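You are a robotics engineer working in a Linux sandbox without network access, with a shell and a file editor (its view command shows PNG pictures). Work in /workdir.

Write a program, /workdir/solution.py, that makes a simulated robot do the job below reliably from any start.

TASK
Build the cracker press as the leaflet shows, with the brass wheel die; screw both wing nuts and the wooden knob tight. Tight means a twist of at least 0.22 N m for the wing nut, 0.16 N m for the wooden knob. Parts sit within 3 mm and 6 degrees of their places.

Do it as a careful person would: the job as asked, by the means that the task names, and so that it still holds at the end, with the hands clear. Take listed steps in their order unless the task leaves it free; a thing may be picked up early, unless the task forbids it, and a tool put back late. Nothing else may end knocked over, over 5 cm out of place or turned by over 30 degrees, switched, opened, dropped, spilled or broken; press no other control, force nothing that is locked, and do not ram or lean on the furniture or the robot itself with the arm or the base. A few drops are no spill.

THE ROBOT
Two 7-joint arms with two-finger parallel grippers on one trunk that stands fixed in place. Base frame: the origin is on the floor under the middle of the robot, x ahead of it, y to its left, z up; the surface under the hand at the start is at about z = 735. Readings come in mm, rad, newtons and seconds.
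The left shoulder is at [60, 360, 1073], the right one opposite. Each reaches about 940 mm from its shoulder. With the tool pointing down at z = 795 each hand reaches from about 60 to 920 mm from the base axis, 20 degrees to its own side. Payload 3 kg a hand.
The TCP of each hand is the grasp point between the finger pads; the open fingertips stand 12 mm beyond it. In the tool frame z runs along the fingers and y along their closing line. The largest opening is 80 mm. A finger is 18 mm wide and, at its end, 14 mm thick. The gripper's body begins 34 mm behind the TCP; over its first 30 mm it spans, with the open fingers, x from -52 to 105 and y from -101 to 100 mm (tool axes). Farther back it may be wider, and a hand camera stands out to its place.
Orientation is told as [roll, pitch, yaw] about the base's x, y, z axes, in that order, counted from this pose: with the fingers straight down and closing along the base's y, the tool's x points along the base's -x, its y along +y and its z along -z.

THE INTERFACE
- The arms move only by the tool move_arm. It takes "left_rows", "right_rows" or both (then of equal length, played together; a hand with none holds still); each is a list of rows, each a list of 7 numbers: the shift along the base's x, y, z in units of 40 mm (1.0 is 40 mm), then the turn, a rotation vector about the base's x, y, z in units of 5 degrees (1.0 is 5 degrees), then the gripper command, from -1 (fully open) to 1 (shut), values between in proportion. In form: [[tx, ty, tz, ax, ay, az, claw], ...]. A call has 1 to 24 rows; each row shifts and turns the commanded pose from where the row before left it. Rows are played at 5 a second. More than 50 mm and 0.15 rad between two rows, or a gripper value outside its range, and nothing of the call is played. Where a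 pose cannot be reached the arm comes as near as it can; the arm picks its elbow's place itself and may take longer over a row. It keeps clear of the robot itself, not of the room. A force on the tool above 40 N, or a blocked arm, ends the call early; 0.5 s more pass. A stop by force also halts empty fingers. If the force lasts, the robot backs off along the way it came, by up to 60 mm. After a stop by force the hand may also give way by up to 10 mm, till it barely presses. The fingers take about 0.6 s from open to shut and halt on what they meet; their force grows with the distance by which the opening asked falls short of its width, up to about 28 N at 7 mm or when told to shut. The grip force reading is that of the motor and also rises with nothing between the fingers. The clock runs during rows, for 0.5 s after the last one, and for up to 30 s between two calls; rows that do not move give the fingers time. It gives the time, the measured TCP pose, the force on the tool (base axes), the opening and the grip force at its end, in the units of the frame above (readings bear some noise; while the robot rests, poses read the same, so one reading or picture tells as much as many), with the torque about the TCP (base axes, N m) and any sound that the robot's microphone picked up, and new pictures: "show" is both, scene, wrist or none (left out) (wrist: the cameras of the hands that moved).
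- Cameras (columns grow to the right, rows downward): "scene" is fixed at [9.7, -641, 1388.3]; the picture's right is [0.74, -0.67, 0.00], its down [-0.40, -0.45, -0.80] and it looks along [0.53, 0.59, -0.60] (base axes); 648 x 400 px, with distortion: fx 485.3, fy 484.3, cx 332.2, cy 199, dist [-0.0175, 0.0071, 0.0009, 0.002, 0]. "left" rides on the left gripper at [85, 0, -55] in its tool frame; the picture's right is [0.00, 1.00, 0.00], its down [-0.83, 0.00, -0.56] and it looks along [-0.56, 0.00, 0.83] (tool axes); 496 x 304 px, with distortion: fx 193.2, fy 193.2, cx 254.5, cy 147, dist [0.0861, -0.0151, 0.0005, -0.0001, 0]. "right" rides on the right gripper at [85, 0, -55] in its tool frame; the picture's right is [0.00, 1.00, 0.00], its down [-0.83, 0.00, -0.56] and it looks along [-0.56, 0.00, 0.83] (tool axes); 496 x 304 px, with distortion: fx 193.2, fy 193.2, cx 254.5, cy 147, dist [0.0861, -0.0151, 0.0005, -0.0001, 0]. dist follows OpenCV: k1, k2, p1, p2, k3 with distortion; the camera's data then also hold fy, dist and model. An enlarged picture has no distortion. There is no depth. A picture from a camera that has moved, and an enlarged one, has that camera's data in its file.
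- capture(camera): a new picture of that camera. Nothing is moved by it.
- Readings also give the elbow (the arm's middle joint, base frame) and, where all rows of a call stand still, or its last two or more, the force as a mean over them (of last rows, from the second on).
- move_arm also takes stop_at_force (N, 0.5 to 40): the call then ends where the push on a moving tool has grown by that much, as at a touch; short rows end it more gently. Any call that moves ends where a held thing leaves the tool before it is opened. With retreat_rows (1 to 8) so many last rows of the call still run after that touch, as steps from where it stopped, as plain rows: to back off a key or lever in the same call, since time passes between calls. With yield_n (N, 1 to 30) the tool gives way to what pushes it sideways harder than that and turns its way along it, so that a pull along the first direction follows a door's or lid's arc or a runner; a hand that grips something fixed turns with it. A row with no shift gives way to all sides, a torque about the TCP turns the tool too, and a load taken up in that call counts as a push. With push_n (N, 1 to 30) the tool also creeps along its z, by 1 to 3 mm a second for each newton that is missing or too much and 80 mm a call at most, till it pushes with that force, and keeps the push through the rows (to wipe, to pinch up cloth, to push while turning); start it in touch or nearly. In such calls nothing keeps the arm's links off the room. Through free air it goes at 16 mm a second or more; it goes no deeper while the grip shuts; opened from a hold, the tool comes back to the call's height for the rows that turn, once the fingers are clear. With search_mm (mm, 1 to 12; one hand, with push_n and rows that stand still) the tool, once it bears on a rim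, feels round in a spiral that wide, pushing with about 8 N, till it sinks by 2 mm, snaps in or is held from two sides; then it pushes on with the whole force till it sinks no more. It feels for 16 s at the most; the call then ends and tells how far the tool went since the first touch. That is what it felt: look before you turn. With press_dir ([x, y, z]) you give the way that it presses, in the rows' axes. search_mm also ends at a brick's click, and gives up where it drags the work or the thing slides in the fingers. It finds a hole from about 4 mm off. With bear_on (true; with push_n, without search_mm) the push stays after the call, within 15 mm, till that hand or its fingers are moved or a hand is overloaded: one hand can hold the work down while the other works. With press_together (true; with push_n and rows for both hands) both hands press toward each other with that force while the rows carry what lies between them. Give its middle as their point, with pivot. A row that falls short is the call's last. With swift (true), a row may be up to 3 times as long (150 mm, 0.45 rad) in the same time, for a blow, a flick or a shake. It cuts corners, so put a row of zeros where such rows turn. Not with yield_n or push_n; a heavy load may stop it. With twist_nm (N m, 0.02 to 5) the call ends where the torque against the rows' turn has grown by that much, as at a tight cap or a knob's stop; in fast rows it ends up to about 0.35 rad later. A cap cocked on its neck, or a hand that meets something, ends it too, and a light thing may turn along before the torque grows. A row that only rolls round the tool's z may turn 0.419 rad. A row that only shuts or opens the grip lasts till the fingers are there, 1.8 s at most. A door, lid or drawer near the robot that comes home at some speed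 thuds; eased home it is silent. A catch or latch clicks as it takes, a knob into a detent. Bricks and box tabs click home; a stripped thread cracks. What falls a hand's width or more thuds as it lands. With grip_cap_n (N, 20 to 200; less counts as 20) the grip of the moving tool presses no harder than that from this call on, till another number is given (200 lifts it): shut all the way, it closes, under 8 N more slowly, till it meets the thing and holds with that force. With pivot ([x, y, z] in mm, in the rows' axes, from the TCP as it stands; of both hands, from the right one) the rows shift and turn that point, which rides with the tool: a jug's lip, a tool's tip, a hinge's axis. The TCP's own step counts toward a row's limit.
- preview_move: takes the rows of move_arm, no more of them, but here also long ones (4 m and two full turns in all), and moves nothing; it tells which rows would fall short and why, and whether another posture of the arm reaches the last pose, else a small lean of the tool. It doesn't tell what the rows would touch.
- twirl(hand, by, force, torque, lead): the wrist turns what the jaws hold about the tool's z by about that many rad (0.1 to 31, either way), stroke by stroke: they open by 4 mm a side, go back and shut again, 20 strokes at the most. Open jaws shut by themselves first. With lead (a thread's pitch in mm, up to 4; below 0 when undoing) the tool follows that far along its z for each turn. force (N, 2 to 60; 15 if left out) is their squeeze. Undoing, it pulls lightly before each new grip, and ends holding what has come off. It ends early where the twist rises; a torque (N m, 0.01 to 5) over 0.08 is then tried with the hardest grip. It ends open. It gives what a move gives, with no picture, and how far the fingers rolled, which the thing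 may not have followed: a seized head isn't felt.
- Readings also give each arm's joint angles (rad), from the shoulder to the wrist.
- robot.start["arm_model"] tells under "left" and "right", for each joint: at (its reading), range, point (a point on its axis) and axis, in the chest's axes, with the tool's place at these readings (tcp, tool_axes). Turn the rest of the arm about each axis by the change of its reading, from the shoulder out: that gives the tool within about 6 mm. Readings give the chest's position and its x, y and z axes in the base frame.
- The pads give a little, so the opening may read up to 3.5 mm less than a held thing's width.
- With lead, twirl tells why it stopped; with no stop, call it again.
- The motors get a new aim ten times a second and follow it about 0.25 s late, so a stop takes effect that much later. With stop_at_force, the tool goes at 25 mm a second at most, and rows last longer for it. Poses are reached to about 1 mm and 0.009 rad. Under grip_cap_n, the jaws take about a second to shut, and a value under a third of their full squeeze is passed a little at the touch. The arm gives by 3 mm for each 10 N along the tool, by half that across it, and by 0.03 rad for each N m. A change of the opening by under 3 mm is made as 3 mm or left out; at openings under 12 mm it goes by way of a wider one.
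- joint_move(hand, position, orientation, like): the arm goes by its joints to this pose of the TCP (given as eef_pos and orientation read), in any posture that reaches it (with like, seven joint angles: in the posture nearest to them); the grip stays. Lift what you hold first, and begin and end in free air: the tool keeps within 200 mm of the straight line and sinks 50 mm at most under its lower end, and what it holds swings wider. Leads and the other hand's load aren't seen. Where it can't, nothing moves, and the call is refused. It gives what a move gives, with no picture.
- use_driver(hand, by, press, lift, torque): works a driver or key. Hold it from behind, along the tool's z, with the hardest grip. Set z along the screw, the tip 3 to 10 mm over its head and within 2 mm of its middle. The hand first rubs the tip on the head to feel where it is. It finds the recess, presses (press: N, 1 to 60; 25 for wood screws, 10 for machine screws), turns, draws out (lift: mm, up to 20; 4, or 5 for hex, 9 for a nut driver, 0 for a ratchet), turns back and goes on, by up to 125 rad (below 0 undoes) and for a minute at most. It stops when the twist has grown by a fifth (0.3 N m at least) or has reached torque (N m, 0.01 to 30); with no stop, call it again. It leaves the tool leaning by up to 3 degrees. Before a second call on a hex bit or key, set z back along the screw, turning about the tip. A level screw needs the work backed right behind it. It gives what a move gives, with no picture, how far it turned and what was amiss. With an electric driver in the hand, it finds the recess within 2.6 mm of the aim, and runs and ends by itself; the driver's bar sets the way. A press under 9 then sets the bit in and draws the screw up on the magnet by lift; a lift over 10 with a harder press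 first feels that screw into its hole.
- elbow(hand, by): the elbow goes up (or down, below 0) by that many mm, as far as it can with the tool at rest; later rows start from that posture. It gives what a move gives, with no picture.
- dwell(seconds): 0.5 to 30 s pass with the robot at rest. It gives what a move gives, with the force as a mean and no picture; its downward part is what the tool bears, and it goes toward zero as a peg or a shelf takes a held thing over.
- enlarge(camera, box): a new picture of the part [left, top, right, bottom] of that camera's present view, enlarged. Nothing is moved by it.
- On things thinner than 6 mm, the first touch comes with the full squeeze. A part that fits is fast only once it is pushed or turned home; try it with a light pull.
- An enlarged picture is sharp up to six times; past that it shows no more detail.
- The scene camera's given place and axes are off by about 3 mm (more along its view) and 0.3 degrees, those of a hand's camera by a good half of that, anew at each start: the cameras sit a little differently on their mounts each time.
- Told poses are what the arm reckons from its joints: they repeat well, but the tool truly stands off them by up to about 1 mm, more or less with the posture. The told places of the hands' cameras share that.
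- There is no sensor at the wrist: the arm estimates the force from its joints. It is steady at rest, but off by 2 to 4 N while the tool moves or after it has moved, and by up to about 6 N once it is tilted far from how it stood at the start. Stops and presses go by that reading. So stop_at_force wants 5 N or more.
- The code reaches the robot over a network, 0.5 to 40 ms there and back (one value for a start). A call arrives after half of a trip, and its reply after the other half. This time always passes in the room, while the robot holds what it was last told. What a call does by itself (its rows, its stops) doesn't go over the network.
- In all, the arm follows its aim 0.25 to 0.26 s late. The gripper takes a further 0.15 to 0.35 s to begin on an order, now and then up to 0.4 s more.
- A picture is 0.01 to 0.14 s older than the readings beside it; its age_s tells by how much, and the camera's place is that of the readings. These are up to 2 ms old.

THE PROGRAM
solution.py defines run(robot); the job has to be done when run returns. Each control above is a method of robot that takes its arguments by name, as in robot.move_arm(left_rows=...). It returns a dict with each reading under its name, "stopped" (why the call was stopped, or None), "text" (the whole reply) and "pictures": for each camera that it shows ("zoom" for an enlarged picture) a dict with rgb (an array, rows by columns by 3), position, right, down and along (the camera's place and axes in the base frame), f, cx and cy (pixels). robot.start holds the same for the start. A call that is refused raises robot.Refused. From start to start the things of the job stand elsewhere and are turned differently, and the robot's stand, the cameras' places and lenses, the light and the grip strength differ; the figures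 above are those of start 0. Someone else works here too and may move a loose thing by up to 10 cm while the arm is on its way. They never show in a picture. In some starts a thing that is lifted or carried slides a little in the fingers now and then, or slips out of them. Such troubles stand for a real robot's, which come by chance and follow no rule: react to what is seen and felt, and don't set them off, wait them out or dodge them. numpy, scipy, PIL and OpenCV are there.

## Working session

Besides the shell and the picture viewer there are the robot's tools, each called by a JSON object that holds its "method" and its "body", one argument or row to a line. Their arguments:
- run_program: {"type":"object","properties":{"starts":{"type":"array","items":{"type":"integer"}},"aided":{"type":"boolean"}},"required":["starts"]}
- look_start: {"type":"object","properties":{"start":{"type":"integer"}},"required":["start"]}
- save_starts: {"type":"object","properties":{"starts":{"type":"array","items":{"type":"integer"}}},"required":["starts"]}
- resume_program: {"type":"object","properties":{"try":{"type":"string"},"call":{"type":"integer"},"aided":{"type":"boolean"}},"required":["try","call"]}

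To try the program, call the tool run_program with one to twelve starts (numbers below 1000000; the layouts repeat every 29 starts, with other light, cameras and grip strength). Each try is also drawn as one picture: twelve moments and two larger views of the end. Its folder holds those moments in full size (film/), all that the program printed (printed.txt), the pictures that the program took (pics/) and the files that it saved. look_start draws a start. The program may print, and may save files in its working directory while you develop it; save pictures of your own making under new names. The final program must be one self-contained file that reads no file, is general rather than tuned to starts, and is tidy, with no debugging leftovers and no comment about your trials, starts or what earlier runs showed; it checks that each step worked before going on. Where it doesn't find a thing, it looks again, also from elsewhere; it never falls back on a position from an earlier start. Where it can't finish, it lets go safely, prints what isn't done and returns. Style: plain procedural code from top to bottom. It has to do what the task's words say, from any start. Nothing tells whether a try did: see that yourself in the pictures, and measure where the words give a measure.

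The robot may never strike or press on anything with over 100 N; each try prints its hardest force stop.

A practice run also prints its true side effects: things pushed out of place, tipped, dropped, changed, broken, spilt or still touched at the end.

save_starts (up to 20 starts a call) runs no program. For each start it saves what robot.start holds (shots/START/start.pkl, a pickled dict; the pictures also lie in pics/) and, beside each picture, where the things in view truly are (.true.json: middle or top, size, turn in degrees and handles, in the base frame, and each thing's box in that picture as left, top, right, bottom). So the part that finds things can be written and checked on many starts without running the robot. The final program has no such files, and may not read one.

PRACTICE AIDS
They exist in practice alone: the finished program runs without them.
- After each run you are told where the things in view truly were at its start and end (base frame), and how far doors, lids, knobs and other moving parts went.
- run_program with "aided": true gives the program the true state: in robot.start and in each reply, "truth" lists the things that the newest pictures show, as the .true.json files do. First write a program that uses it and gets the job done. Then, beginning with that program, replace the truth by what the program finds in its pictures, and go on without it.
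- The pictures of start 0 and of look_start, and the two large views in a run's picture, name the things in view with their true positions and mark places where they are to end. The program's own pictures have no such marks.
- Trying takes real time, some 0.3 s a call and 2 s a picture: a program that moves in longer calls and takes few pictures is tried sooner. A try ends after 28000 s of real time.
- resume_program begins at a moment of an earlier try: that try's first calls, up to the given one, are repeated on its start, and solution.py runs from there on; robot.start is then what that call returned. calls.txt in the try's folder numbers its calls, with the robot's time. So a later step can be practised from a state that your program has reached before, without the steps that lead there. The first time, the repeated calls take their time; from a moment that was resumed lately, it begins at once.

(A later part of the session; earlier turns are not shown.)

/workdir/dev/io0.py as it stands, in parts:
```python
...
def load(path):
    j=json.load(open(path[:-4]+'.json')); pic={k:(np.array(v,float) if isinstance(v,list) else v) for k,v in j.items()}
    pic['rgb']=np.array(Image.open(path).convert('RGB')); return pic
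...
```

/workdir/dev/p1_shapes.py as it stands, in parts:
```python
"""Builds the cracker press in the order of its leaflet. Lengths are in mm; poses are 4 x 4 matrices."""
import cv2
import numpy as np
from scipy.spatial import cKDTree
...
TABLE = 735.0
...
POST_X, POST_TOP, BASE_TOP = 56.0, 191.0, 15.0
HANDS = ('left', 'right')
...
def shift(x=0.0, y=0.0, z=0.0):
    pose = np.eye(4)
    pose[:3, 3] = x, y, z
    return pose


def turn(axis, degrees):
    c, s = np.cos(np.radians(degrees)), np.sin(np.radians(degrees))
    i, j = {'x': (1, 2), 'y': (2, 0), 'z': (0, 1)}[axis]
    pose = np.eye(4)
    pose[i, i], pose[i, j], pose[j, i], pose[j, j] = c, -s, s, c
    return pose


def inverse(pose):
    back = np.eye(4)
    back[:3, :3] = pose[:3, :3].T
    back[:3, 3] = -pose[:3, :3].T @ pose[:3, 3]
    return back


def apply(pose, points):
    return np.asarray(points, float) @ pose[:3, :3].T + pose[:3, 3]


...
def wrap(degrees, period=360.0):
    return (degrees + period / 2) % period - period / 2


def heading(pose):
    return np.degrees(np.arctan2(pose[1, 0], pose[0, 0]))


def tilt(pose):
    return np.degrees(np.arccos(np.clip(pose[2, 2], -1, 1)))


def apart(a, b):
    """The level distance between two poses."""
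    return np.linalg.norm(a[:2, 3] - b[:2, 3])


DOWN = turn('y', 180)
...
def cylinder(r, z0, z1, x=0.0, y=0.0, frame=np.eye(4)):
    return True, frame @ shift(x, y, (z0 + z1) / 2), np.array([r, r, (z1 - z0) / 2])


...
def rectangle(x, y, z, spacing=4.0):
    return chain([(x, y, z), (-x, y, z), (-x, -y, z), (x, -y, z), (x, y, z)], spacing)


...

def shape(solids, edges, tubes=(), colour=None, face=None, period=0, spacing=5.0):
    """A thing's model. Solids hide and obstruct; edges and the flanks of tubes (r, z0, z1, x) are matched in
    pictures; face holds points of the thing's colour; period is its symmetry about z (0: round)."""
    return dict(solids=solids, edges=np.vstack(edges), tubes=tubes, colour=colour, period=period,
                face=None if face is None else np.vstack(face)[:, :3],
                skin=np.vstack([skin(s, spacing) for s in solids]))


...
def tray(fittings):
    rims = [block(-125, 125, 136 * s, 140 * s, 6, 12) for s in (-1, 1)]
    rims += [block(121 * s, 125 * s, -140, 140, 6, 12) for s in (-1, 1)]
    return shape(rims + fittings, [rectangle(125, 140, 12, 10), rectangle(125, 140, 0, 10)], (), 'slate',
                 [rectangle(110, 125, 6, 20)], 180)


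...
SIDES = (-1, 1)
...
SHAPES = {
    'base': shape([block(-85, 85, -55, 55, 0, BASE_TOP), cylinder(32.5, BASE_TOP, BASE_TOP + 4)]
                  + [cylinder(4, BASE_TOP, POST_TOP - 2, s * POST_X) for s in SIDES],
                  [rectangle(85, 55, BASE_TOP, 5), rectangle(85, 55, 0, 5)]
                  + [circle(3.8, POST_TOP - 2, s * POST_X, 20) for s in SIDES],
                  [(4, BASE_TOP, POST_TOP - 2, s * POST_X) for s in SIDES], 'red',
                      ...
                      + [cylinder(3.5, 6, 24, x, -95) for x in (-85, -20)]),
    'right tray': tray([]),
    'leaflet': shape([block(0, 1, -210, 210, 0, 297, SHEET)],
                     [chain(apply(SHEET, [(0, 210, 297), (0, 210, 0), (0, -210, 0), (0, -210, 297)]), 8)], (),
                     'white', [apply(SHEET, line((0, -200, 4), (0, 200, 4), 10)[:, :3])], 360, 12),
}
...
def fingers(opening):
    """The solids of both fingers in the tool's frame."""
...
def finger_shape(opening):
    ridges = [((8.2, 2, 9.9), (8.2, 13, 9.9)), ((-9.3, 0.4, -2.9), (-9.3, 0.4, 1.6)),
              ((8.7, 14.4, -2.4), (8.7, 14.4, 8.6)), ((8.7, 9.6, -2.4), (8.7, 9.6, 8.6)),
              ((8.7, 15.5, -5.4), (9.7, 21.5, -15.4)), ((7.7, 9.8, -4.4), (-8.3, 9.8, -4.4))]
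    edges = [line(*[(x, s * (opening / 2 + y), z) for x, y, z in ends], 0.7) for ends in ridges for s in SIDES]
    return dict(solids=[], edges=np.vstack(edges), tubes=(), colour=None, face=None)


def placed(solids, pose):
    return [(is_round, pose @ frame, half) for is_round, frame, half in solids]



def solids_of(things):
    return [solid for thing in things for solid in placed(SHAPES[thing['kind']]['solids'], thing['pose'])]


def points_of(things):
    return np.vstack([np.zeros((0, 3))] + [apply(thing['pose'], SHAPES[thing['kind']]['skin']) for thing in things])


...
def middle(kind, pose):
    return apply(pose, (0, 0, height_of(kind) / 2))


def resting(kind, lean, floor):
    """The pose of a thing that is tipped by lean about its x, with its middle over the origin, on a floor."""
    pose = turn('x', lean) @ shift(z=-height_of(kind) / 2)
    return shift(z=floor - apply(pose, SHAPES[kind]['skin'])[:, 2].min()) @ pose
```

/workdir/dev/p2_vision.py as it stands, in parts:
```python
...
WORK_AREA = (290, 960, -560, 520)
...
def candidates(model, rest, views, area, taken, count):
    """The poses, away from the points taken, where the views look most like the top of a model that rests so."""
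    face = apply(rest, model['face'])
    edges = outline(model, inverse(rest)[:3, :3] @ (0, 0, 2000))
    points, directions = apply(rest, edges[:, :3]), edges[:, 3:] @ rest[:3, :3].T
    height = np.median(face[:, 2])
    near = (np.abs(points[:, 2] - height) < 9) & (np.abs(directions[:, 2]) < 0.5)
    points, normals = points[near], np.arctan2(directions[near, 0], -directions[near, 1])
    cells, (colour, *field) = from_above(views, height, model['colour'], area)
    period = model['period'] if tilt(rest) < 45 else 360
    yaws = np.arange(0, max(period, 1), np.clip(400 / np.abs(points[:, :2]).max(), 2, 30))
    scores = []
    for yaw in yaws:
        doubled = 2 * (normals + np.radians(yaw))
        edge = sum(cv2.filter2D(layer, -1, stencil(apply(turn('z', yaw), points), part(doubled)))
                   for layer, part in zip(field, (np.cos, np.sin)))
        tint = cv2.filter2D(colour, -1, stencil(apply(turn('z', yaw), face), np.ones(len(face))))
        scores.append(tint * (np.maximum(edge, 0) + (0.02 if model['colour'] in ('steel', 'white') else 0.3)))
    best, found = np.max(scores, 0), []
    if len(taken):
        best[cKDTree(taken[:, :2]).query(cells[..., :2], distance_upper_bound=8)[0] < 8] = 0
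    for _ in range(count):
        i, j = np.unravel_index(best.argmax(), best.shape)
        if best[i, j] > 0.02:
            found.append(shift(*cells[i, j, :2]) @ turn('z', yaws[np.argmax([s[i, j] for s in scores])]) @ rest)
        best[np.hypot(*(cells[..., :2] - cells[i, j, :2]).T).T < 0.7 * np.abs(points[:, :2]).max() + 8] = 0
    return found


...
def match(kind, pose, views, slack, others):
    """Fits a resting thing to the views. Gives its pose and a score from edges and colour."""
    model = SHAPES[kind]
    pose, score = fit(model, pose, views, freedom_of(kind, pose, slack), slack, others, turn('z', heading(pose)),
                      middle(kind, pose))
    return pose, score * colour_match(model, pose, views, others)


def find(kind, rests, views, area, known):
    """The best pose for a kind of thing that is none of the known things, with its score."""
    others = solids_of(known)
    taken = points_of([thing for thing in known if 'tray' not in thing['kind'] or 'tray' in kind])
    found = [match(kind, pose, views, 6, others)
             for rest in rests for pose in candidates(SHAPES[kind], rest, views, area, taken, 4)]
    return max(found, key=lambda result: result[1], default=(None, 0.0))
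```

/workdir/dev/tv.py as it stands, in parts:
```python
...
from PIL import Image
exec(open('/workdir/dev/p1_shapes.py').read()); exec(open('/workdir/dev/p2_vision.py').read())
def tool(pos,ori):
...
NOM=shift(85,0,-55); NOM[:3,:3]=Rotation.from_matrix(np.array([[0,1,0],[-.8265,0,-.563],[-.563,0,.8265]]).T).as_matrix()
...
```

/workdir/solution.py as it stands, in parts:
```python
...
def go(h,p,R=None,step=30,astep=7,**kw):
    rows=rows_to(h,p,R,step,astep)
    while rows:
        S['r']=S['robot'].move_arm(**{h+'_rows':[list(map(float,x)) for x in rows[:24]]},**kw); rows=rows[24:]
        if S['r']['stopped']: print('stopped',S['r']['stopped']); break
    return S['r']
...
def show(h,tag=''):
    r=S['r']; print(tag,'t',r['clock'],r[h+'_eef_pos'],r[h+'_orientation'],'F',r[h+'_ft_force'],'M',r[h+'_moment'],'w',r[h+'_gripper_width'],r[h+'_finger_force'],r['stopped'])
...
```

View /workdir/dev/m.png

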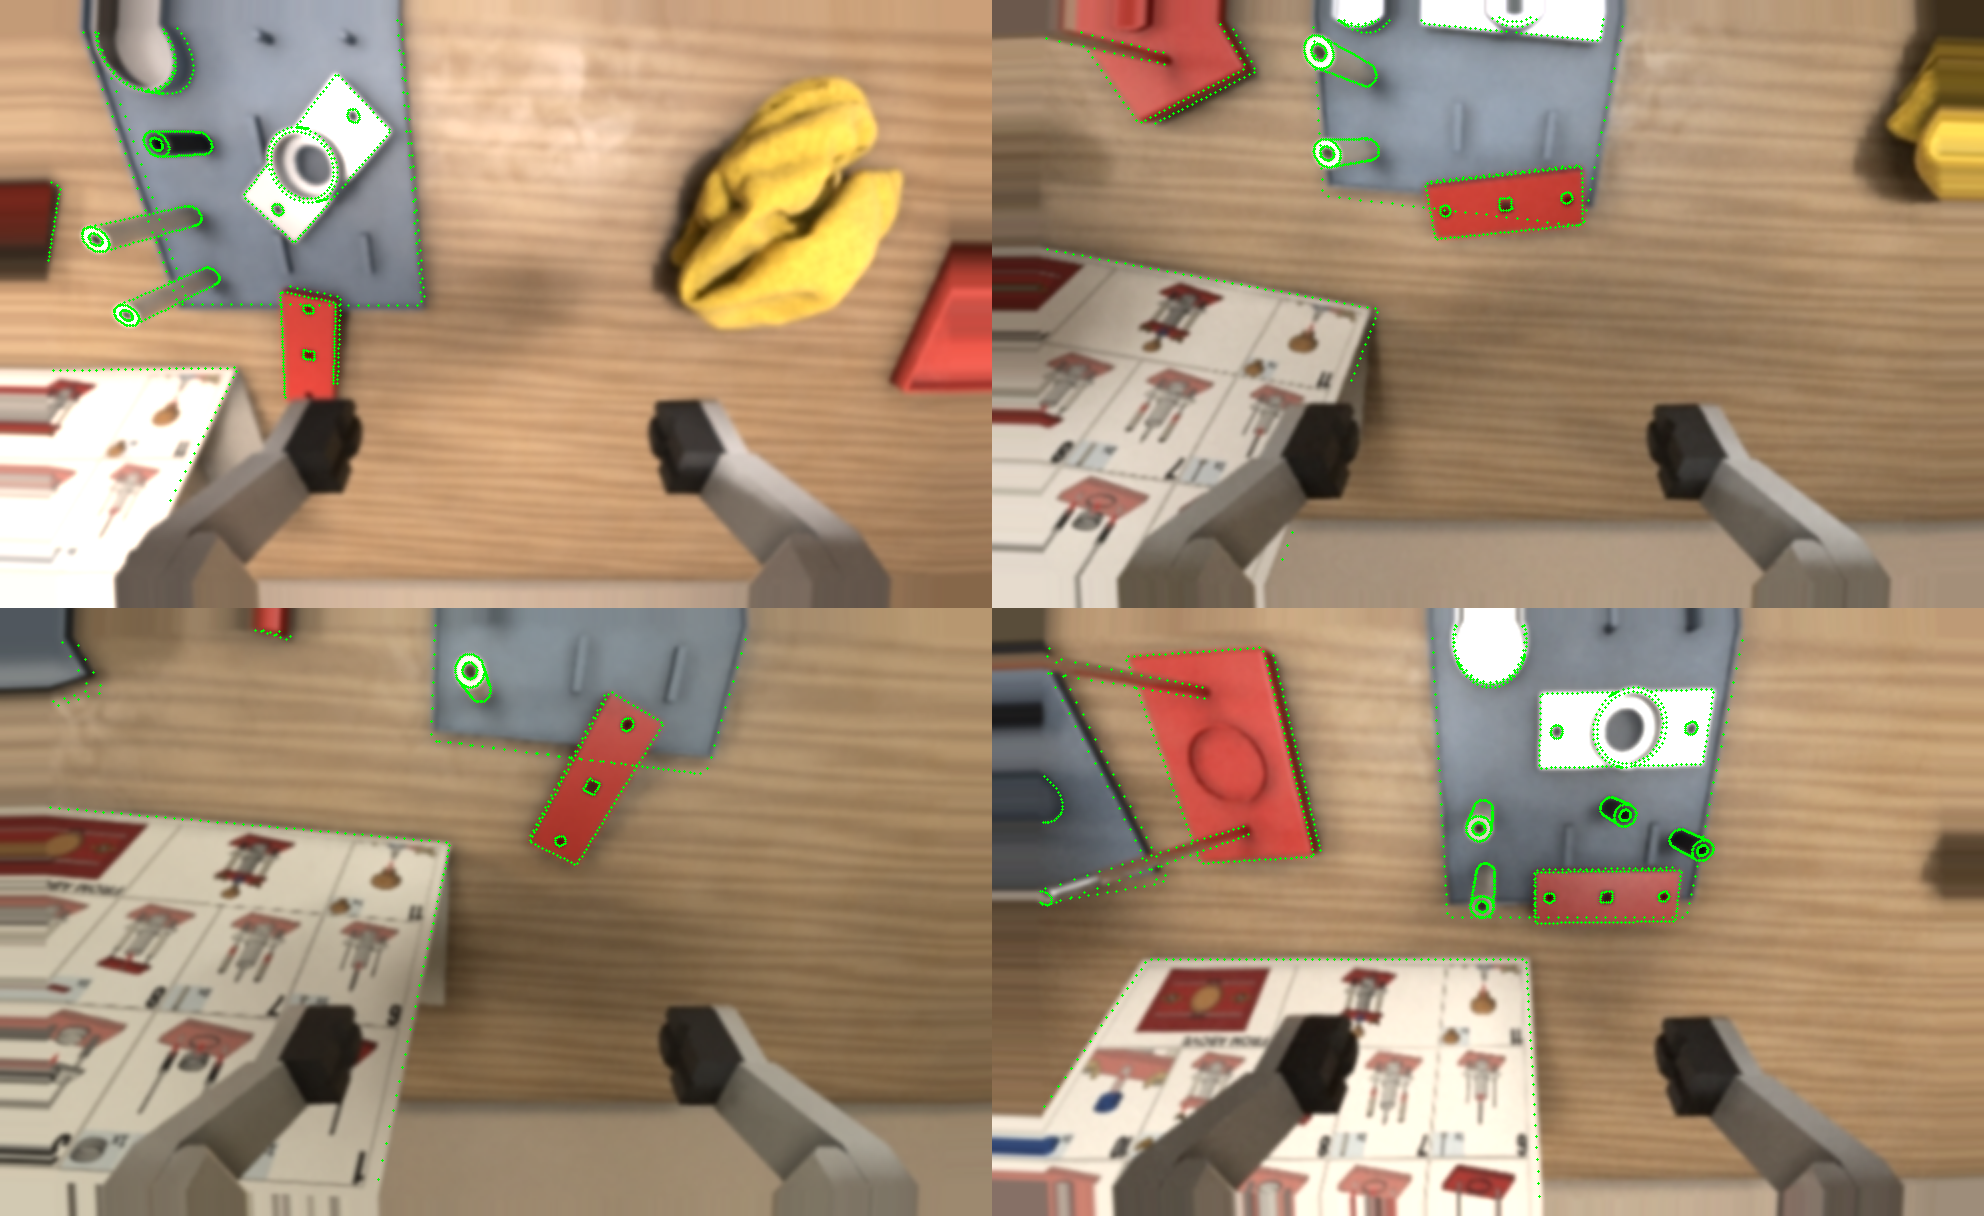

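```bash
cd /workdir/dev; df -h /workdir | tail -1; du -sh ../runs; python - <<'E'
import pickle,numpy as np
for s in (0,3,7,12,16):
    st=pickle.load(open(f'/workdir/shots/{s}/start.pkl','rb')); print(s,st['chest position'],st['left_eef_pos'],st['right_eef_pos'],st['left_orientation'])
m=st['arm_model']['right']; print(m.keys() if isinstance(m,dict) else type(m)); print(str(m)[:1500])
E
grep -h -A3 -i "preview" ../runs/*/printed.txt | head -20; grep -h "short" ../runs/00[2-8]*/printed.txt | head -5
```

```text
/dev/vda        252G  1.7G   80G   3% /
258M	../runs
0 [-0.0, 0.1, 1072.8] [551.5, 158.6, 1041.0] [511.8, -272.2, 1089.8] [0.0, 0.0, 0.0]
3 [0.1, 0.0, 1073.0] [563.0, 196.9, 1077.6] [507.7, -188.8, 1016.4] [0.002, 0.0, 0.0]
7 [0.0, 0.0, 1072.9] [638.2, 131.0, 1072.3] [489.9, -290.3, 1075.7] [0.0, 0.0, 0.0]
12 [0.1, -0.0, 1072.8] [543.3, 281.0, 990.4] [498.1, -215.1, 1024.6] [0.0, 0.002, 0.002]
16 [-0.1, 0.0, 1073.0] [460.7, 247.6, 1010.2] [507.9, -223.5, 1059.8] [0.0, 0.0, 0.0]
dict_keys(['at', 'range', 'point', 'axis', 'slides', 'tcp', 'tool_axes'])
{'at': [0.16685, -0.22288, 0.12322, 2.34712, 0.03194, 1.01753, 0.27018], 'range': [[-2.86234, 2.86234], [-1.72788, 1.72788], [-2.86234, 2.86234], [0.10472, 3.03687], [-2.86234, 2.86234], [-0.57596, 3.12414], [-3.64774, 2.07694]], 'point': [[60.0, -360.0, 0.0], [60.0, -360.0, 0.0], [-8.9, -371.6, 308.2], [68.2, -348.3, 326.3], [423.9, -247.1, 194.1], [423.9, -247.1, 194.1], [508.5, -223.7, 86.9]], 'axis': [[0.0, 0.0, 1.0], [-0.166, 0.9861, 0.0], [-0.218, -0.0367, 0.9753], [-0.283, 0.9587, -0.0272], [0.8191, 0.2268, -0.5268], [-0.2669, 0.9637, 0.0], [-0.0015, -0.0004, -1.0]], 'slides': [False, False, False, False, False, False, False], 'tcp': [508.4, -223.7, -13.1], 'tool_axes': [[-1.0, 0.0, 0.0015], [0.0, 1.0, -0.0004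], [-0.0015, -0.0004, -1.0]]}
truth [{'name': 'press base', 'centre': [538.0, -72.0, 830.0], 'size': [170.0, 110.0, 191.0], 'yaw': -158.0, 'tilt': 0, 'foot_top_z': [735.0, 926.0]}, {'name': 'steel drip dish', 'centre': [539.0, 108.0, 750.0], 'size': [57.0, 57.0, 18.0], 'yaw': -73.0, 'tilt': 0, 'foot_top_z': [741.0, 759.0]}, {'name': 'short black spacer', 'centre': [433.0, 117.0, 764.0], 'size': [18.0, 18.0, 46.0], 'yaw': 180.0, 'tilt': 0, 'foot_top_z': [741.0, 787.0]}, {'name': 'long white spacer', 'centre': [598.0, 104.0, 786.0], 'size': [18.0, 18.0, 90.0], 'yaw': -94.0, 'tilt': 0, 'foot_top_z': [741.0, 831.0]}, {'name': 'short black spacer', 'centre': [481.0, 228.0, 764.0], 'size': [18.0, 18.0, 46.0], 'yaw': -152.0, 'tilt': 0, 'foot_top_z': [741.0, 787.0]}, {'name': 'long white spacer', 'centre': [658.0, 100.0, 786.0], 'size': [18.0, 18.0, 90.0], 'yaw': -94.0, 'tilt': 0, 'foot_top_z': [741.0, 831.0]}, {'name': 'die holder', 'centre': [542.0, 229.0, 761.0], 'size': [140.0, 58.0, 25.0], 'yaw': -94.0, 'tilt': 0, 'foot_top_z': [749.0, 774.0]}, {'name': 'red top plate', 'centre': [704.0, 224.0, 751.0], 'size': [140.0, 52.0, 12.0], 'yaw': -83.0, 'tilt': 15, 'foot_top_z': [735.0, 766.0]}, {'name': 'brass wheel die', 'centre': [554.0, -361.0, 752.0], 'size': [48.0, 48.0, 10.0], 'yaw': -89.0, 'tilt': 0, 'foot_top_z': [747.0, 757.0]}, {'name': 'press barrel', 'centre': [652.0, -284.0, 781.0], 'size': [48.0, 48.0, 80.0], 'yaw': -89.0, 'tilt': 0, 'foot_top_z': [741.0, 821.0]}, {'name': 'plunger', 'centre': [622.0, -368.0, 811.0], 'size': [40.0, 40.0, 140.0], 'yaw': -112.0, 'tilt': 0, 'foot_top_z': [741.0, 881.0]}, {'name': 'blue stop ring', 'centre': [477.0, -437.0, 748.0], 'size': [30.0, 30.0, 14.0], 'yaw': -89.0, 'tilt': 0, 'foot_top_z': [741.0, 755.0]}, {'name': 'wing nut', 'centre':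 [515.0, -459.0, 749.0], 'size': [38.0, 17.0, 21.0], 'yaw': 98.0, 'tilt': 90, 'foot_top_z': [741.0, 758.0]}, {'name': 'wing nut', 'centre': [476.0, -357.0, 751.0], 'size': [38.0, 17.0, 21.0], 'yaw': -89.0, 'tilt': 0, 'foot_top_z': [741.0, 762.0]}, {'name': 'wooden knob', 'centre': [585.0, -447.0, 761.0], 'size': [48.0, 48.0, 41.0], 'yaw': 83.0, 'tilt': 0, 'foot_top_z': [741.0, 782.0]}, {'name': 'press parts tray', 'centre': [559.0, 193.0, 747.0], 'size': [250.0, 280.0, 24.0], 'yaw': -94.0, 'tilt': 0, 'foot_top_z': [735.0, 759.0]}]
{'stopped': None, 'text': 'right hand would fall short: row 1 (row 1: the arm is stretched; short by 78.0 mm and 0.0 rad; no clear posture reaches the last pose from here)', 'right hand would fall short': 'row 1 (row 1: the arm is stretched; short by 78.0 mm and 0.0 rad; no clear posture reaches the last pose from here)', 'pictures': {}}
[('press base', [550.0, 226.0, 866.0], 0), ('steel drip dish', [539.0, 108.0, 750.0], 0), ('short black spacer', [497.0, 244.0, 812.0], 0), ('long white spacer', [598.0, 104.0, 786.0], 0), ('short black spacer', [603.0, 208.0, 812.0], 0), ('long white spacer', [658.0, 100.0, 786.0], 0), ('die holder', [543.0, 229.0, 761.0], 0), ('red top plate', [704.0, 224.0, 751.0], 15), ('brass wheel die', [554.0, -361.0, 752.0], 0), ('press barrel', [652.0, -284.0, 781.0], 0), ('plunger', [622.0, -368.0, 811.0], 0), ('blue stop ring', [477.0, -437.0, 748.0], 0), ('wing nut', [515.0, -459.0, 749.0], 90), ('wing nut', [476.0, -357.0, 751.0], 0), ('wooden knob', [585.0, -447.0, 761.0], 0), ('steel ribbon die', [552.0, -283.0, 752.0], 0)]
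```

```bash
cd /workdir/dev; python - <<'E'
s=open('p2_vision.py').read()
s=s.replace("if 'tray' not in thing['kind'] or 'tray' in kind])","if ('tray' in thing['kind']) == ('tray' in kind)])")
s=s.replace("""    period = model['period'] if tilt(rest) < 45 else 360
    yaws = np.arange(0, max(period, 1), np.clip(400 / np.abs(points[:, :2]).max(), 2, 30))
""","""    first, last = model['yaws'] if tilt(rest) < 45 or tilt(rest) > 135 else (0, 360)
    yaws = np.arange(first, last + 1, np.clip(400 / np.abs(points[:, :2]).max(), 2, 30))
""")
open('p2_vision.py','w').write(s)
s=open('p1_shapes.py').read()
s=s.replace("def shape(solids, edges, tubes=(), colour=None, face=None, period=0, spacing=5.0):","def shape(solids, edges, tubes, colour, face, period=0, spacing=5.0, yaws=None):")
s=s.replace("""period is its symmetry about z (0: round).\"\"\"
    return dict(solids=solids, edges=np.vstack(edges), tubes=tubes, colour=colour, period=period,
                face=None if face is None else np.vstack(face)[:, :3],
                skin=np.vstack([skin(s, spacing) for s in solids]))""","""period is its symmetry about z (0: round), and yaws the range
    of headings in which it is sought.\"\"\"
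    return dict(solids=solids, edges=np.vstack(edges), tubes=tubes, colour=colour, face=np.vstack(face)[:, :3],
                period=period, yaws=yaws or (0, period), skin=np.vstack([skin(s, spacing) for s in solids]))""")
s=s.replace("[rectangle(110, 125, 6, 20)], 180)","[rectangle(110, 125, 6, 20)], 360, 6, (-135, -45))")
s=s.replace("360, 12),","360, 12, (-45, 45)),")
s=s.replace("'right tray': tray([]),","'right tray': tray([cylinder(16, 6, 12, x, -20) for x in (-78, 0)]),")
s=s.replace("import cv2\n","from types import SimpleNamespace\n\nimport cv2\n")
s=s.replace("    return dict(solids=[], edges=np.vstack(edges), tubes=(), colour=None, face=None)","    return dict(solids=[], edges=np.vstack(edges), tubes=())")
open('p1_shapes.py','w').write(s)
E
cat > p3_motion.py <<'E'


# ---------------------------------------------------------------- the arms

SHOULDERS = {'left': np.array([60.0, 360.0, 1073.0]), 'right': np.array([60.0, -360.0, 1073.0])}
MID_ROLL = {'left': -45.0, 'right': 45.0}
FULL_STRETCH = 706.0
FINGERTIP = 12.5
TOUCH = 7.0
# The hand behind the fingers as columns in the tool's frame: x0, x1, y0, y1 and the z of their front.
HAND_BODY = [(-21, 21, -102, 102, -34), (-29, 29, -102, 102, -50), (-53, 0, -16, 16, -43), (72, 106, -13, 13, -44),
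             (0, 72, -13, 13, -60), (-44, 44, -18, 18, -105), (-38, 38, -88, 88, -110)]

now = SimpleNamespace()


class Setback(Exception):
    """A step did not go as it should."""


def tcp(hand):
    pose = shift(*now.reading[hand + '_eef_pos'])
    pose[:3, :3] = Rotation.from_euler('xyz', now.reading[hand + '_orientation']).as_matrix()
    return pose @ DOWN


def opening(hand):
    return now.reading[hand + '_gripper_width']


def yaw_of(tool):
    return np.degrees(np.arctan2(-tool[0, 1], tool[1, 1]))


def bearing(hand, tool):
    x, y = tool[:2, 3] - SHOULDERS[hand][:2]
    return np.degrees(np.arctan2(y, x))


def roll_of(hand, tool):
    """How far the last joint is from the middle of its range, which spans 164 degrees either way."""
    return wrap(yaw_of(tool) - bearing(hand, tool) - MID_ROLL[hand])


def stretch(hand, tool):
    """The distance from the shoulder to the wrist."""
    x, y, z = apply(inverse(tool), SHOULDERS[hand])
    return np.hypot(np.hypot(x, y) - 88, z + 207)


def hand_columns(shut, wide):
    """The columns of the whole hand, with its fingers anywhere between two openings."""
    finger = [(-9, 9, 0, 14.5, FINGERTIP), (-10, 10, 3, 19, -4), (-10.5, 10.5, 9, 25, -13)]
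    spans = [(x0, x1, *sorted((s * (shut / 2 + y0), s * (wide / 2 + y1))), z)
             for x0, x1, y0, y1, z in finger for s in SIDES]
    return np.array(spans + HAND_BODY)


def gap_to(columns, points):
    x0, x1, y0, y1, front = columns.T[..., None]
    x, y, z = points.T
    beyond = np.array([np.maximum(x0 - x, x - x1), np.maximum(y0 - y, y - y1), z - front])
    return (np.linalg.norm(np.maximum(beyond, 0), axis=0) + np.minimum(beyond.max(0), 0)).min(initial=99)


def clearance(hand, tool, columns, points):
    """The room between points and a hand that comes to a pose along its fingers, with its wrist and forearm."""
    local = apply(inverse(tool), points[points[:, 2] > tool[2, 3] - 90])
    near = local[(np.abs(local[:, :2]) < 125).all(1) & (local[:, 2] < 30)]
    x, y, _ = apply(inverse(tool), SHOULDERS[hand])
    behind = apply(turn('z', -np.degrees(np.arctan2(y, x))), local[local[:, 2] < -130])
    return min(gap_to(columns, near), gap_to(np.array([(0, 260, -48, 48, -155)]), behind))


def corners_of(columns):
    return np.array([(x, y, z) for x0, x1, y0, y1, z in columns for x in (x0, x1) for y in np.linspace(y0, y1, 5)])


def way(hand, start, goal, step):
    """Poses from start to goal, at most step apart, that keep the last joint within its range."""
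    spin = roll_of(hand, goal) - roll_of(hand, start) + wrap(bearing(hand, goal) - bearing(hand, start))
    swing = Rotation.from_matrix((turn('z', -spin) @ goal @ inverse(start))[:3, :3]).as_rotvec()
    stride = goal[:3, 3] - start[:3, 3]
    count = int(max(np.linalg.norm(stride) / step, np.hypot(spin, np.degrees(np.linalg.norm(swing))) / 7.5)) + 1
    poses = []
    for t in np.arange(1, count + 1) / count:
        poses.append(shift(*start[:3, 3] + t * stride) @ turn('z', t * spin))
        poses[-1][:3, :3] = poses[-1][:3, :3] @ Rotation.from_rotvec(t * swing).as_matrix() @ start[:3, :3]
    return poses


def rows_through(hand, poses):
    rows = []
    for a, b in zip([tcp(hand)] + poses, poses):
        spin = Rotation.from_matrix(b[:3, :3] @ a[:3, :3].T).as_rotvec(degrees=True)
        rows.append([*map(float, (b - a)[:3, 3] / 40), *map(float, spin / 5), now.claw[hand]])
    return rows


def play(hand, poses, **options):
    """Takes the tool through poses, a row each. Tells why it was stopped, if it was."""
    for k in range(0, len(poses), 24):
        now.reading = now.robot.move_arm(**{hand + '_rows': rows_through(hand, poses[k:k + 24])}, **options)
        if hand in now.held:
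            now.held[hand]['pose'] = tcp(hand) @ now.held[hand]['in hand']
        if now.reading['stopped']:
            return now.reading['stopped']
    return None


def move(hand, *goals, step=12.0):
    """Goes straight from goal to goal through free air and comes to rest."""
    poses = [pose for a, b in zip((tcp(hand),) + goals, goals) for pose in way(hand, a, b, step)]
    stopped = play(hand, poses + poses[-1:])
    if stopped:
        raise Setback(f'the {hand} hand was stopped: {stopped}')


def feel(hand, goal, step=4.0):
    """Goes toward a goal until the tool touches something. Gives the way that is left."""
    play(hand, way(hand, tcp(hand), goal, step), stop_at_force=TOUCH)
    return np.linalg.norm((goal - tcp(hand))[:3, 3])


def set_fingers(hand, width):
    now.claw[hand] = float(np.clip(1 - width / 40, -1, 1))
    play(hand, [tcp(hand)])


def obstacles(*but):
    """Points on all that stands on the table."""
    return points_of([thing for thing in now.things if not any(thing is other for other in [*but, *now.held.values()])])


def travel(hand, goal):
    """Rises, crosses over all that stands on the table and stops over a goal. Gives the height that is left."""
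    body = corners_of(hand_columns(0, 80))
    if hand in now.held:
        body = np.vstack([body, apply(now.held[hand]['in hand'], SHAPES[now.held[hand]['kind']]['skin'])])
    tall = obstacles()
    tall = tall[tall[:, 2] > TABLE + 150]
    skyline = np.full((130, 160), TABLE + 150, np.float32)
    np.maximum.at(skyline, tuple((tall[:, :2] / 10 + (0, 80)).astype(int).T), tall[:, 2])
    skyline = cv2.dilate(skyline, np.ones((7, 7), np.uint8))
    start = tcp(hand)
    poses = [start] + way(hand, start, goal, 40)
    needed = []
    for pose in poses:
        points = apply(pose, body)
        under = skyline[tuple(np.clip(points[:, :2] / 10 + (0, 80), 0, (129, 159)).astype(int).T)]
        needed.append(pose[2, 3] + (under + 16 - points[:, 2]).max())
    needed[0], needed[-1] = max(needed[0], start[2, 3]), max(needed[-1], goal[2, 3])
    order = np.arange(len(poses))
    heights = (np.array(needed) - 22 * np.maximum(np.abs(order - order[:, None]) - 1, 0)).max(1)
    poses = [shift(z=height - pose[2, 3]) @ pose for height, pose in zip(heights, poses)]
    stopped = play(hand, way(hand, start, poses[0], 25) + poses[1:] + poses[-1:])
    if stopped:
        raise Setback(f'the {hand} hand was stopped: {stopped}')


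def park(hand):
    """Takes a hand out of the other's way."""
    side = np.sign(SHOULDERS[hand][1])
    if side * tcp(hand)[1, 3] < 400 or tcp(hand)[2, 3] < 1000:
        travel(hand, shift(460, side * 430, 1030) @ DOWN)


def other_hand(hand):
    return HANDS[hand == 'left']
E
cat > p4_look.py <<'E'


# ---------------------------------------------------------------- looking

SURVEY = [(500, 200, 15), (610, 380, 15), (720, 220, 12)]
# What is on the table, in the order in which it is sought, and how far above the table it usually rests.
INVENTORY = [('leaflet', 0), ('base', 0), ('ring', 4), ('die', 12), ('top plate', 8), ('holder', 12), ('knob', 4),
             ('white spacer', 6), ('white spacer', 6), ('plunger', 4), ('barrel', 4), ('dish', 4), ('spare die', 12),
             ('black spacer', 4), ('black spacer', 4), ('nut', 4), ('nut', 4), ('left tray', 0), ('right tray', 0)]
SURE = 0.2


def view_from(hand, picture):
    tool = tcp(hand)
    return make_view(picture, tool @ now.mount[hand], placed(fingers(opening(hand)), tool), now.wood[hand])


def wide_view(hand):
    return view_from(hand, now.robot.capture(camera=hand)['pictures'][hand])


def close_view(hand, points, margin):
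    """An enlarged view of points, with a margin in mm."""
    lens = now.lens[hand]
    local = apply(inverse(tcp(hand) @ now.mount[hand]), points)
    pixels = local[:, :2] / local[:, 2:] * lens['f'] + (lens['cx'], lens['cy'])
    centre, size = (pixels.max(0) + pixels.min(0)) / 2, np.array(lens['rgb'].shape[1::-1])
    share = np.clip(((np.ptp(pixels, axis=0) + 2 * margin * lens['f'] / local[:, 2].mean()) / size).max(), 0.2, 0.98)
    corner = np.clip(centre - share * size / 2, 0, (1 - share) * size)
    box = [int(v) for v in (*corner, *corner + share * size)]
    return view_from(hand, now.robot.enlarge(camera=hand, box=box)['pictures']['zoom'])


def calibrate(hand):
    """Takes a camera's colour cast from the table, and its true place on the hand from the fingers."""
    lens = now.lens[hand] = now.robot.capture(camera=hand)['pictures'][hand]
    now.wood[hand] = np.median(lens['rgb'], (0, 1))
    mount = shift(85, 0, -55) @ turn('y', -34.26) @ turn('z', 90)
    picture = now.robot.enlarge(camera=hand, box=[100, 150, 410, 304])['pictures']['zoom']
    view = make_view(picture, mount, [], now.wood[hand])
    tries = [fit(finger_shape(opening(hand)), shift(x=x), [view], [3, 3, 3, 0, 0, 0], 4) for x in (-3, 0, 3)]
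    now.mount[hand] = inverse(max(tries, key=lambda result: result[1])[0]) @ mount


def survey():
    """Views of the whole table from both hands."""
    views = []
    for x, y, pitch in SURVEY:
        for hand, side in zip(HANDS, (1, -1)):
            goal = shift(x, side * y, 1040) @ turn('y', pitch) @ DOWN
            if hand not in now.held:
                now.claw[hand] = -1.0
                travel(hand, goal)
                if hand not in now.mount:
                    calibrate(hand)
                views.append(wide_view(hand))
    return views


def rests_of(kind, level, leans=None):
    return [resting(kind, lean, TABLE + level) for lean in leans or ((0, 90) if kind == 'nut' else (0,))]


def take_stock():
    """Finds all things on the table."""
    views = survey()
    for kind, level in INVENTORY:
        area = {'left tray': WORK_AREA[:2] + (0, WORK_AREA[3]), 'right tray': WORK_AREA[:3] + (0,)}.get(kind, WORK_AREA)
        pose, score = find(kind, rests_of(kind, level), views, area, now.things)
        if pose is not None:
            now.things.append(dict(kind=kind, pose=pose, level=level, built=kind == 'base'))


def things_but(*but):
    return [thing for thing in now.things if not any(thing is other for other in but)]


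def named(kind):
    return next(thing for thing in now.things if thing['kind'] == kind)


def screens(thing):
    """The solids that may hide a thing."""
    return solids_of([other for other in things_but(thing) if apart(other['pose'], thing['pose']) < 260
                      and 'tray' not in other['kind']])


def set_pose(thing, pose):
    """Notes where a thing is; the base takes along what is built on it."""
    change = pose @ inverse(thing['pose'])
    for other in now.things:
        if other is thing or thing['kind'] == 'base' and other['built']:
            other['pose'] = change @ other['pose']


def spot(thing, views):
    """Finds a thing in the views where it was, or else where someone may have moved it. Tells its score."""
    kind = thing['kind']
    pose, score = match(kind, thing['pose'], views, 5, screens(thing))
    if score < 0.45:
        x, y = thing['pose'][:2, 3]
        known = [other for other in things_but(thing) if not (thing['built'] and other['built'])]
        elsewhere, merit = find(kind, rests_of(kind, thing['level']), views, (x - 190, x + 190, y - 190, y + 190), known)
        if merit > max(SURE, 1.4 * score):
            pose, score = elsewhere, merit
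    if score > SURE:
        set_pose(thing, pose)
    return score
E
cat > p5_job.py <<'E'


# ---------------------------------------------------------------- taking and putting

# How a thing is held: the width, how far above its foot the TCP is, the step between the fingers' possible headings.
GRIPS = {'black spacer': (18, 43, 5), 'white spacer': (18, 89, 5), 'dish': (57, 24, 5), 'holder': (58, 24, 5),
         'die': (48, 17, 5), 'barrel': (48, 77, 5), 'plunger': (9.5, 116, 90), 'top plate': (52, 16, 180),
         'nut': (17, 17, 180), 'ring': (30, 19, 5), 'knob': (48, 32, 5)}
# The leaflet's steps: the part, what it goes on and its place there, the height over that place at which it meets its
# guide, and the least height of the TCP over the table that leaves the hand clear.
STEPS = [('black spacer', 'base', (-POST_X, 0, 15), 176, 162), ('black spacer', 'base', (POST_X, 0, 15), 176, 162),
         ('dish', 'base', (0, 0, 15), 4, 41), ('holder', 'base', (0, 0, 61), 130, 0),
         ('die', 'holder', (0, 0, 8), 17, 100), ('barrel', 'holder', (0, 0, 18), 7, 0),
         ('plunger', 'barrel', (0, 0, 0), 80, 0),
         ('white spacer', 'base', (-POST_X, 0, 69), 122, 162), ('white spacer', 'base', (POST_X, 0, 69), 122, 162),
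         ('top plate', 'plunger', (0, 0, 80), 60, 189)]


def seat_of(step):
    """Where a step's part belongs, headed as the base is."""
    _, parent, place, *_ = step
    return shift(*named(parent)['pose'][:3, 3]) @ turn('z', heading(named('base')['pose'])) @ shift(*place)


def merit(hand, tool, columns, points, rise):
    """How well a tool pose suits an arm that comes down to it from rise above; at 0 or less it won't do."""
    roll = abs(roll_of(hand, tool))
    if roll > 135 or max(stretch(hand, shift(z=z) @ tool) for z in (0, rise)) > FULL_STRETCH:
        return -99.0
    return min(clearance(hand, tool, columns, points) - 2, 12) * (1 - roll / 500)


def near(points, pose, radius=300):
    return points[np.hypot(*(points[:, :2] - pose[:2, 3]).T) < radius]


def turns_of(period):
    return [turn('z', yaw) for yaw in range(0, 360, period or 5)]


def best_turn(hand, thing, step, in_hand):
    """The merit of the best of a seat's equal turns for a thing that is held so, and that turn."""
    kind, _, _, entry, lowest = step
    seat, columns = seat_of(step), hand_columns(GRIPS[kind][0], GRIPS[kind][0] + 10)
    points, options = near(obstacles(thing), seat), []
    for spin in turns_of(SHAPES[kind]['period']):
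        tool = seat @ spin @ inverse(in_hand)
        lowered = shift(z=max(TABLE + lowest - tool[2, 3], 0)) @ tool
        options.append((merit(hand, lowered, columns, points, tool[2, 3] + entry + 15 - lowered[2, 3]), spin))
    return max(options, key=lambda option: option[0])


def plan_grasp(thing, step):
    """The best hand and grasp (the tool in the thing's frame) that take a thing straight to its seat."""
    width, height, period = GRIPS[thing['kind']]
    columns, points = hand_columns(width, min(width + 16, 80)), near(obstacles(thing), thing['pose'])
    options = []
    for hand in HANDS:
        at_seat = None
        for spin in turns_of(period):
            grasp = shift(z=height) @ spin @ DOWN
            here = merit(hand, thing['pose'] @ grasp, columns, points, 60)
            if here > 0:
                if at_seat is None or SHAPES[thing['kind']]['period']:
                    at_seat = best_turn(hand, thing, step, inverse(grasp))[0]
                options.append((min(here, at_seat) + 0.2 * (here + at_seat) * (at_seat > 0)
                                - stretch(hand, thing['pose'] @ grasp) / 1000, hand, grasp))
    return max(options, key=lambda option: option[0], default=(-99, None, None))


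def pick_up(hand, thing, grasp, width, views):
    """Looks at a thing from close by, grips it and lifts it off."""
    kind, model = thing['kind'], SHAPES[thing['kind']]
    now.claw[hand] = float(max(1 - (width + 16) / 40, -1))
    tool = thing['pose'] @ grasp
    top = apply(thing['pose'], model['skin'])[:, 2].max()
    move(hand, shift(z=top + 38 - tool[2, 3]) @ tool, step=16)
    views = views + [close_view(hand, apply(thing['pose'], model['skin']), 10)]
    pose, score = match(kind, thing['pose'], views, 4, screens(thing))
    if score < SURE:
        raise Setback(f'the {kind} is not where it was')
    thing['pose'] = pose
    tool = pose @ grasp
    move(hand, shift(z=top + 18 - tool[2, 3]) @ tool)
    if feel(hand, tool, 5) > 3:
        raise Setback(f'the fingers met something on their way to the {kind}')
    set_fingers(hand, 0)
    if not -4.5 < opening(hand) - width < 2:
        raise Setback(f'the fingers did not close on the {kind}')
    thing['in hand'] = inverse(tcp(hand)) @ pose
    thing['in hand'][1, 3] = inverse(grasp)[1, 3]
    now.held[hand] = thing
    move(hand, shift(z=30) @ tcp(hand), step=8)


def see_in_hand(hand, views):
    """Measures how a thing sits in the fingers."""
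    thing, tool = now.held[hand], tcp(hand)
    model = SHAPES[thing['kind']]
    freedom = [1.5, 0.3, 4, 0.5, 2, 3 * (model['period'] > 0)]
    pose, score = fit(model, thing['pose'], views, freedom, 4, axes=tool, pivot=apply(tool, (0, 0, 5)))
    thing['pose'], thing['in hand'] = pose, inverse(tool) @ pose
    return score


def see_press(step, views):
    """Measures where the base is, and on it the part that a step builds on."""
    base, parent = named('base'), named(step[1])
    set_pose(base, fit(SHAPES['base'], base['pose'], views, [3, 3, 1, 0, 0, 2], 3, screens(base))[0])
    if parent is not base:
        parent['pose'] = fit(SHAPES[parent['kind']], parent['pose'], views, [1.5, 1.5, 0.3, 0, 0, 0], 2.5,
                             screens(parent))[0]


def let_go(hand):
    thing = now.held.pop(hand)
    set_fingers(hand, opening(hand) + 12)
    return thing


def insert(hand, step):
    """Carries the held thing over its seat, lines it up, lowers it home and lets go."""
    thing = now.held[hand]
    kind, _, _, entry, lowest = step
    spin = best_turn(hand, thing, step, thing['in hand'])[1]

    def tool_at(height):
        return shift(z=height) @ seat_of(step) @ spin @ inverse(thing['in hand'])

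    travel(hand, tool_at(entry + 25))
    views = [wide_view(hand)]
    spot(named('base'), views)
    see_in_hand(hand, views)
    move(hand, shift(z=tcp(hand)[2, 3] - tool_at(0)[2, 3]) @ tool_at(0), tool_at(entry + 12))
    for attempt in range(5):
        both = np.vstack([apply(thing['pose'], SHAPES[kind]['skin']), apply(seat_of(step), [(0, 0, entry - 15)])])
        views = [wide_view(hand), close_view(hand, both, 8)]
        see_in_hand(hand, views)
        see_press(step, views)
        move(hand, tool_at(entry + 4), step=5)
        end = max(TABLE + lowest - tool_at(0)[2, 3], -1)
        left = feel(hand, tool_at(max(entry - 10, end)), 2)
        if left < 2.5:
            break
        move(hand, tool_at(entry + 12))
    else:
        raise Setback(f'the {kind} does not go on')
    left = feel(hand, tool_at(end), 5)
    let_go(hand)
    thing['pose'], thing['built'] = seat_of(step) @ spin, True
    move(hand, shift(z=50) @ tcp(hand), step=16)
    views = [close_view(hand, apply(thing['pose'], SHAPES[kind]['skin']), 15)]
    match(kind, thing['pose'], views, 4, screens(thing))


def install(step):
    thing = min((thing for thing in now.things if thing['kind'] == step[0] and not thing['built']),
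                key=lambda thing: apart(thing['pose'], seat_of(step)))
    value, hand, grasp = plan_grasp(thing, step)
    if value <= -1:
        raise Setback('no plan')
    park(other_hand(hand))
    travel(hand, shift(z=60) @ thing['pose'] @ grasp)
    views = [wide_view(hand)]
    spot(thing, views)
    pick_up(hand, thing, grasp, GRIPS[step[0]][0], views)
    insert(hand, step)


def begin(robot):
    now.robot, now.reading, now.things = robot, robot.start, []
    now.claw, now.held, now.mount, now.wood, now.lens = dict.fromkeys(HANDS, -1.0), {}, {}, {}, {}


def run(robot):
    begin(robot)
    take_stock()
    for step in STEPS:
        install(step)
E
cat > hook.py <<'E'


# ================= development hook (not part of the final program)
import pickle, os, time, sys, traceback
np.set_printoptions(precision=1, suppress=True, linewidth=200)
DEV = SimpleNamespace(calls=0, truth={}, n=0, log=open('log.txt', 'w', buffering=1), t0=time.time())
NAMES={'press base':'base','steel drip dish':'dish','short black spacer':'black spacer','long white spacer':'white spacer','die holder':'holder','red top plate':'top plate','brass wheel die':'die','steel ribbon die':'spare die','press barrel':'barrel','plunger':'plunger','blue stop ring':'ring','wing nut':'nut','wooden knob':'knob','press parts tray':'left tray','press fittings tray':'right tray'}
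def L(*a): print('[%d %.0fs]' % (DEV.calls, now.reading.get('clock', 0)), *a, file=DEV.log)
def P(p): return '(%.1f %.1f %.1f h%.1f t%.1f)' % (*p[:3, 3], heading(p), tilt(p))
def T(p): return '(%.1f %.1f %.1f y%.1f t%.1f)' % (*p[:3, 3], yaw_of(p), 180 - tilt(p))
class Proxy:
    def __init__(s, r): s.r = r; s.start = r.start; s.Refused = r.Refused
    def __getattr__(s, k):
        f = getattr(s.r, k)
        def g(**kw):
            r = f(**kw); DEV.calls += 1
            if r.get('truth'): DEV.truth = r['truth']
            if k not in ('capture', 'enlarge', 'preview_move'):
                h = kw.get('hand') or ('left' if 'left_rows' in kw else 'right'); old = now.reading; now.reading = r
                rows = kw.get(h + '_rows', [])
                L('  ', k if k != 'move_arm' else 'mv', h[0], len(rows), T(tcp(h)), 'w%.1f' % opening(h), 'F', np.array(r[h + '_ft_force']), 'Mz%.2f' % r[h + '_moment'][2], 'q7 %.0f' % np.degrees(r[h + '_joint angles'][6]),
                  {a: b for a, b in kw.items() if 'rows' not in a and a != 'hand'} or '', 'STOP ' + r['stopped'] if r['stopped'] else '', r.get('heard') or '')
                if k != 'move_arm' or 'search_mm' in kw: L(r['text'][:300].replace('\n', '|'))
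                now.reading = old
            return r
        return g
_make_view = make_view
def make_view(picture, camera, screen, wood):
    v = _make_view(picture, camera, screen, wood); DEV.n += 1; v['id'] = DEV.n
    os.makedirs('v', exist_ok=True); pickle.dump((picture, camera, screen, wood), open('v/%03d.pkl' % DEV.n, 'wb'))
    return v
_fit = fit; DEV.depth = 0; DEV.fits = []
def fit(model, pose, views, freedom, reach, others=(), axes=None, pivot=None):
    out, score = _fit(model, pose, views, freedom, reach, others, axes, pivot)
    kind = next((k for k, m in SHAPES.items() if m is model), 'fingers')
    if not DEV.depth:
        DEV.fits.append(dict(kind=kind, pose=pose, views=[v['id'] for v in views], freedom=freedom, reach=reach, others=list(others), axes=axes, pivot=pivot, out=out, score=score, call=DEV.calls))
        near_ = [t for t in DEV.truth if NAMES.get(t['name']) == kind]; tr = ''
        if near_:
            m = middle(kind, out); t = min(near_, key=lambda t: np.linalg.norm(m - t['centre'])); tr = 'err %s yaw %d tilt %d' % (m - t['centre'], t['yaw'], t['tilt'])
        d = out[:3, 3] - pose[:3, 3]
        L('fit#%d' % (len(DEV.fits) - 1), kind, [v['id'] for v in views], P(out), 'moved', d if axes is None else d @ axes[:3, :3], 's%.2f' % score, tr)
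    return out, score
_find = find
def find(kind, *a):
    DEV.depth += 1
    try: r = _find(kind, *a)
    finally: DEV.depth -= 1
    L('find', kind, None if r[0] is None else P(r[0]), 's%.2f' % r[1]); return r
def traced(name, show=lambda r: ''):
    f = globals()[name]
    def g(*a, **k):
        t = time.process_time(); r = f(*a, **k); L(name, *[x for x in a if isinstance(x, str)], '->', show(r), 'cpu %.1f' % (time.process_time() - t)); return r
    globals()[name] = g
def checkpoint(tag):
    state = {k: v for k, v in vars(now).items() if k not in ('robot', 'reading')}
    pickle.dump(state, open('ck_%s.pkl' % tag, 'wb')); pickle.dump(DEV.fits, open('fits.pkl', 'wb'))
    L('==== checkpoint', tag, 'real %.0f' % (time.time() - DEV.t0))
def restore(robot, path):
    begin(Proxy(robot)); vars(now).update(pickle.load(open(path, 'rb')))
E
cat > r1.py <<'E'
traced('plan_grasp', lambda r: (round(r[0],1), r[1]))
traced('feel', lambda r: round(r,1))
def run(robot):
    begin(Proxy(robot))
    try:
        take_stock(); checkpoint('stock')
        for k, step in enumerate(STEPS):
            install(step); checkpoint(k)
    except Exception:
        traceback.print_exc(file=sys.stdout); checkpoint('fail')
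E
cat > build.sh <<'E'
#!/bin/sh
# build.sh [runner]  -> solution.py (with dev hook if a runner is given)
cd /workdir/dev
if [ -n "$1" ]; then cat p[1-9]_*.py hook.py $1 > ../solution.py; else cat p[1-9]_*.py > ../solution.py; fi
python -m pyflakes ../solution.py 2>/dev/null; python -c "import ast;ast.parse(open('/workdir/solution.py').read())"
E
chmod +x build.sh; ./build.sh r1.py; sed -i "s#exec(open('/workdir/dev/p1_shapes.py').read()); exec(open('/workdir/dev/p2_vision.py').read())#for _f in sorted(glob.glob('/workdir/dev/p[1-9]_*.py')): exec(compile(open(_f).read(),_f,'exec'))#" tv.py
python - <<'E'
from tv import *
print(NOM, shift(85, 0, -55) @ turn('y', -34.26) @ turn('z', 90))
E
```

```text
[[  0.    -0.83  -0.56  85.  ]
 [  1.     0.     0.     0.  ]
 [  0.    -0.56   0.83 -55.  ]
 [  0.     0.     0.     1.  ]] [[  0.    -0.83  -0.56  85.  ]
 [  1.     0.     0.     0.  ]
 [  0.    -0.56   0.83 -55.  ]
 [  0.     0.     0.     1.  ]]
```

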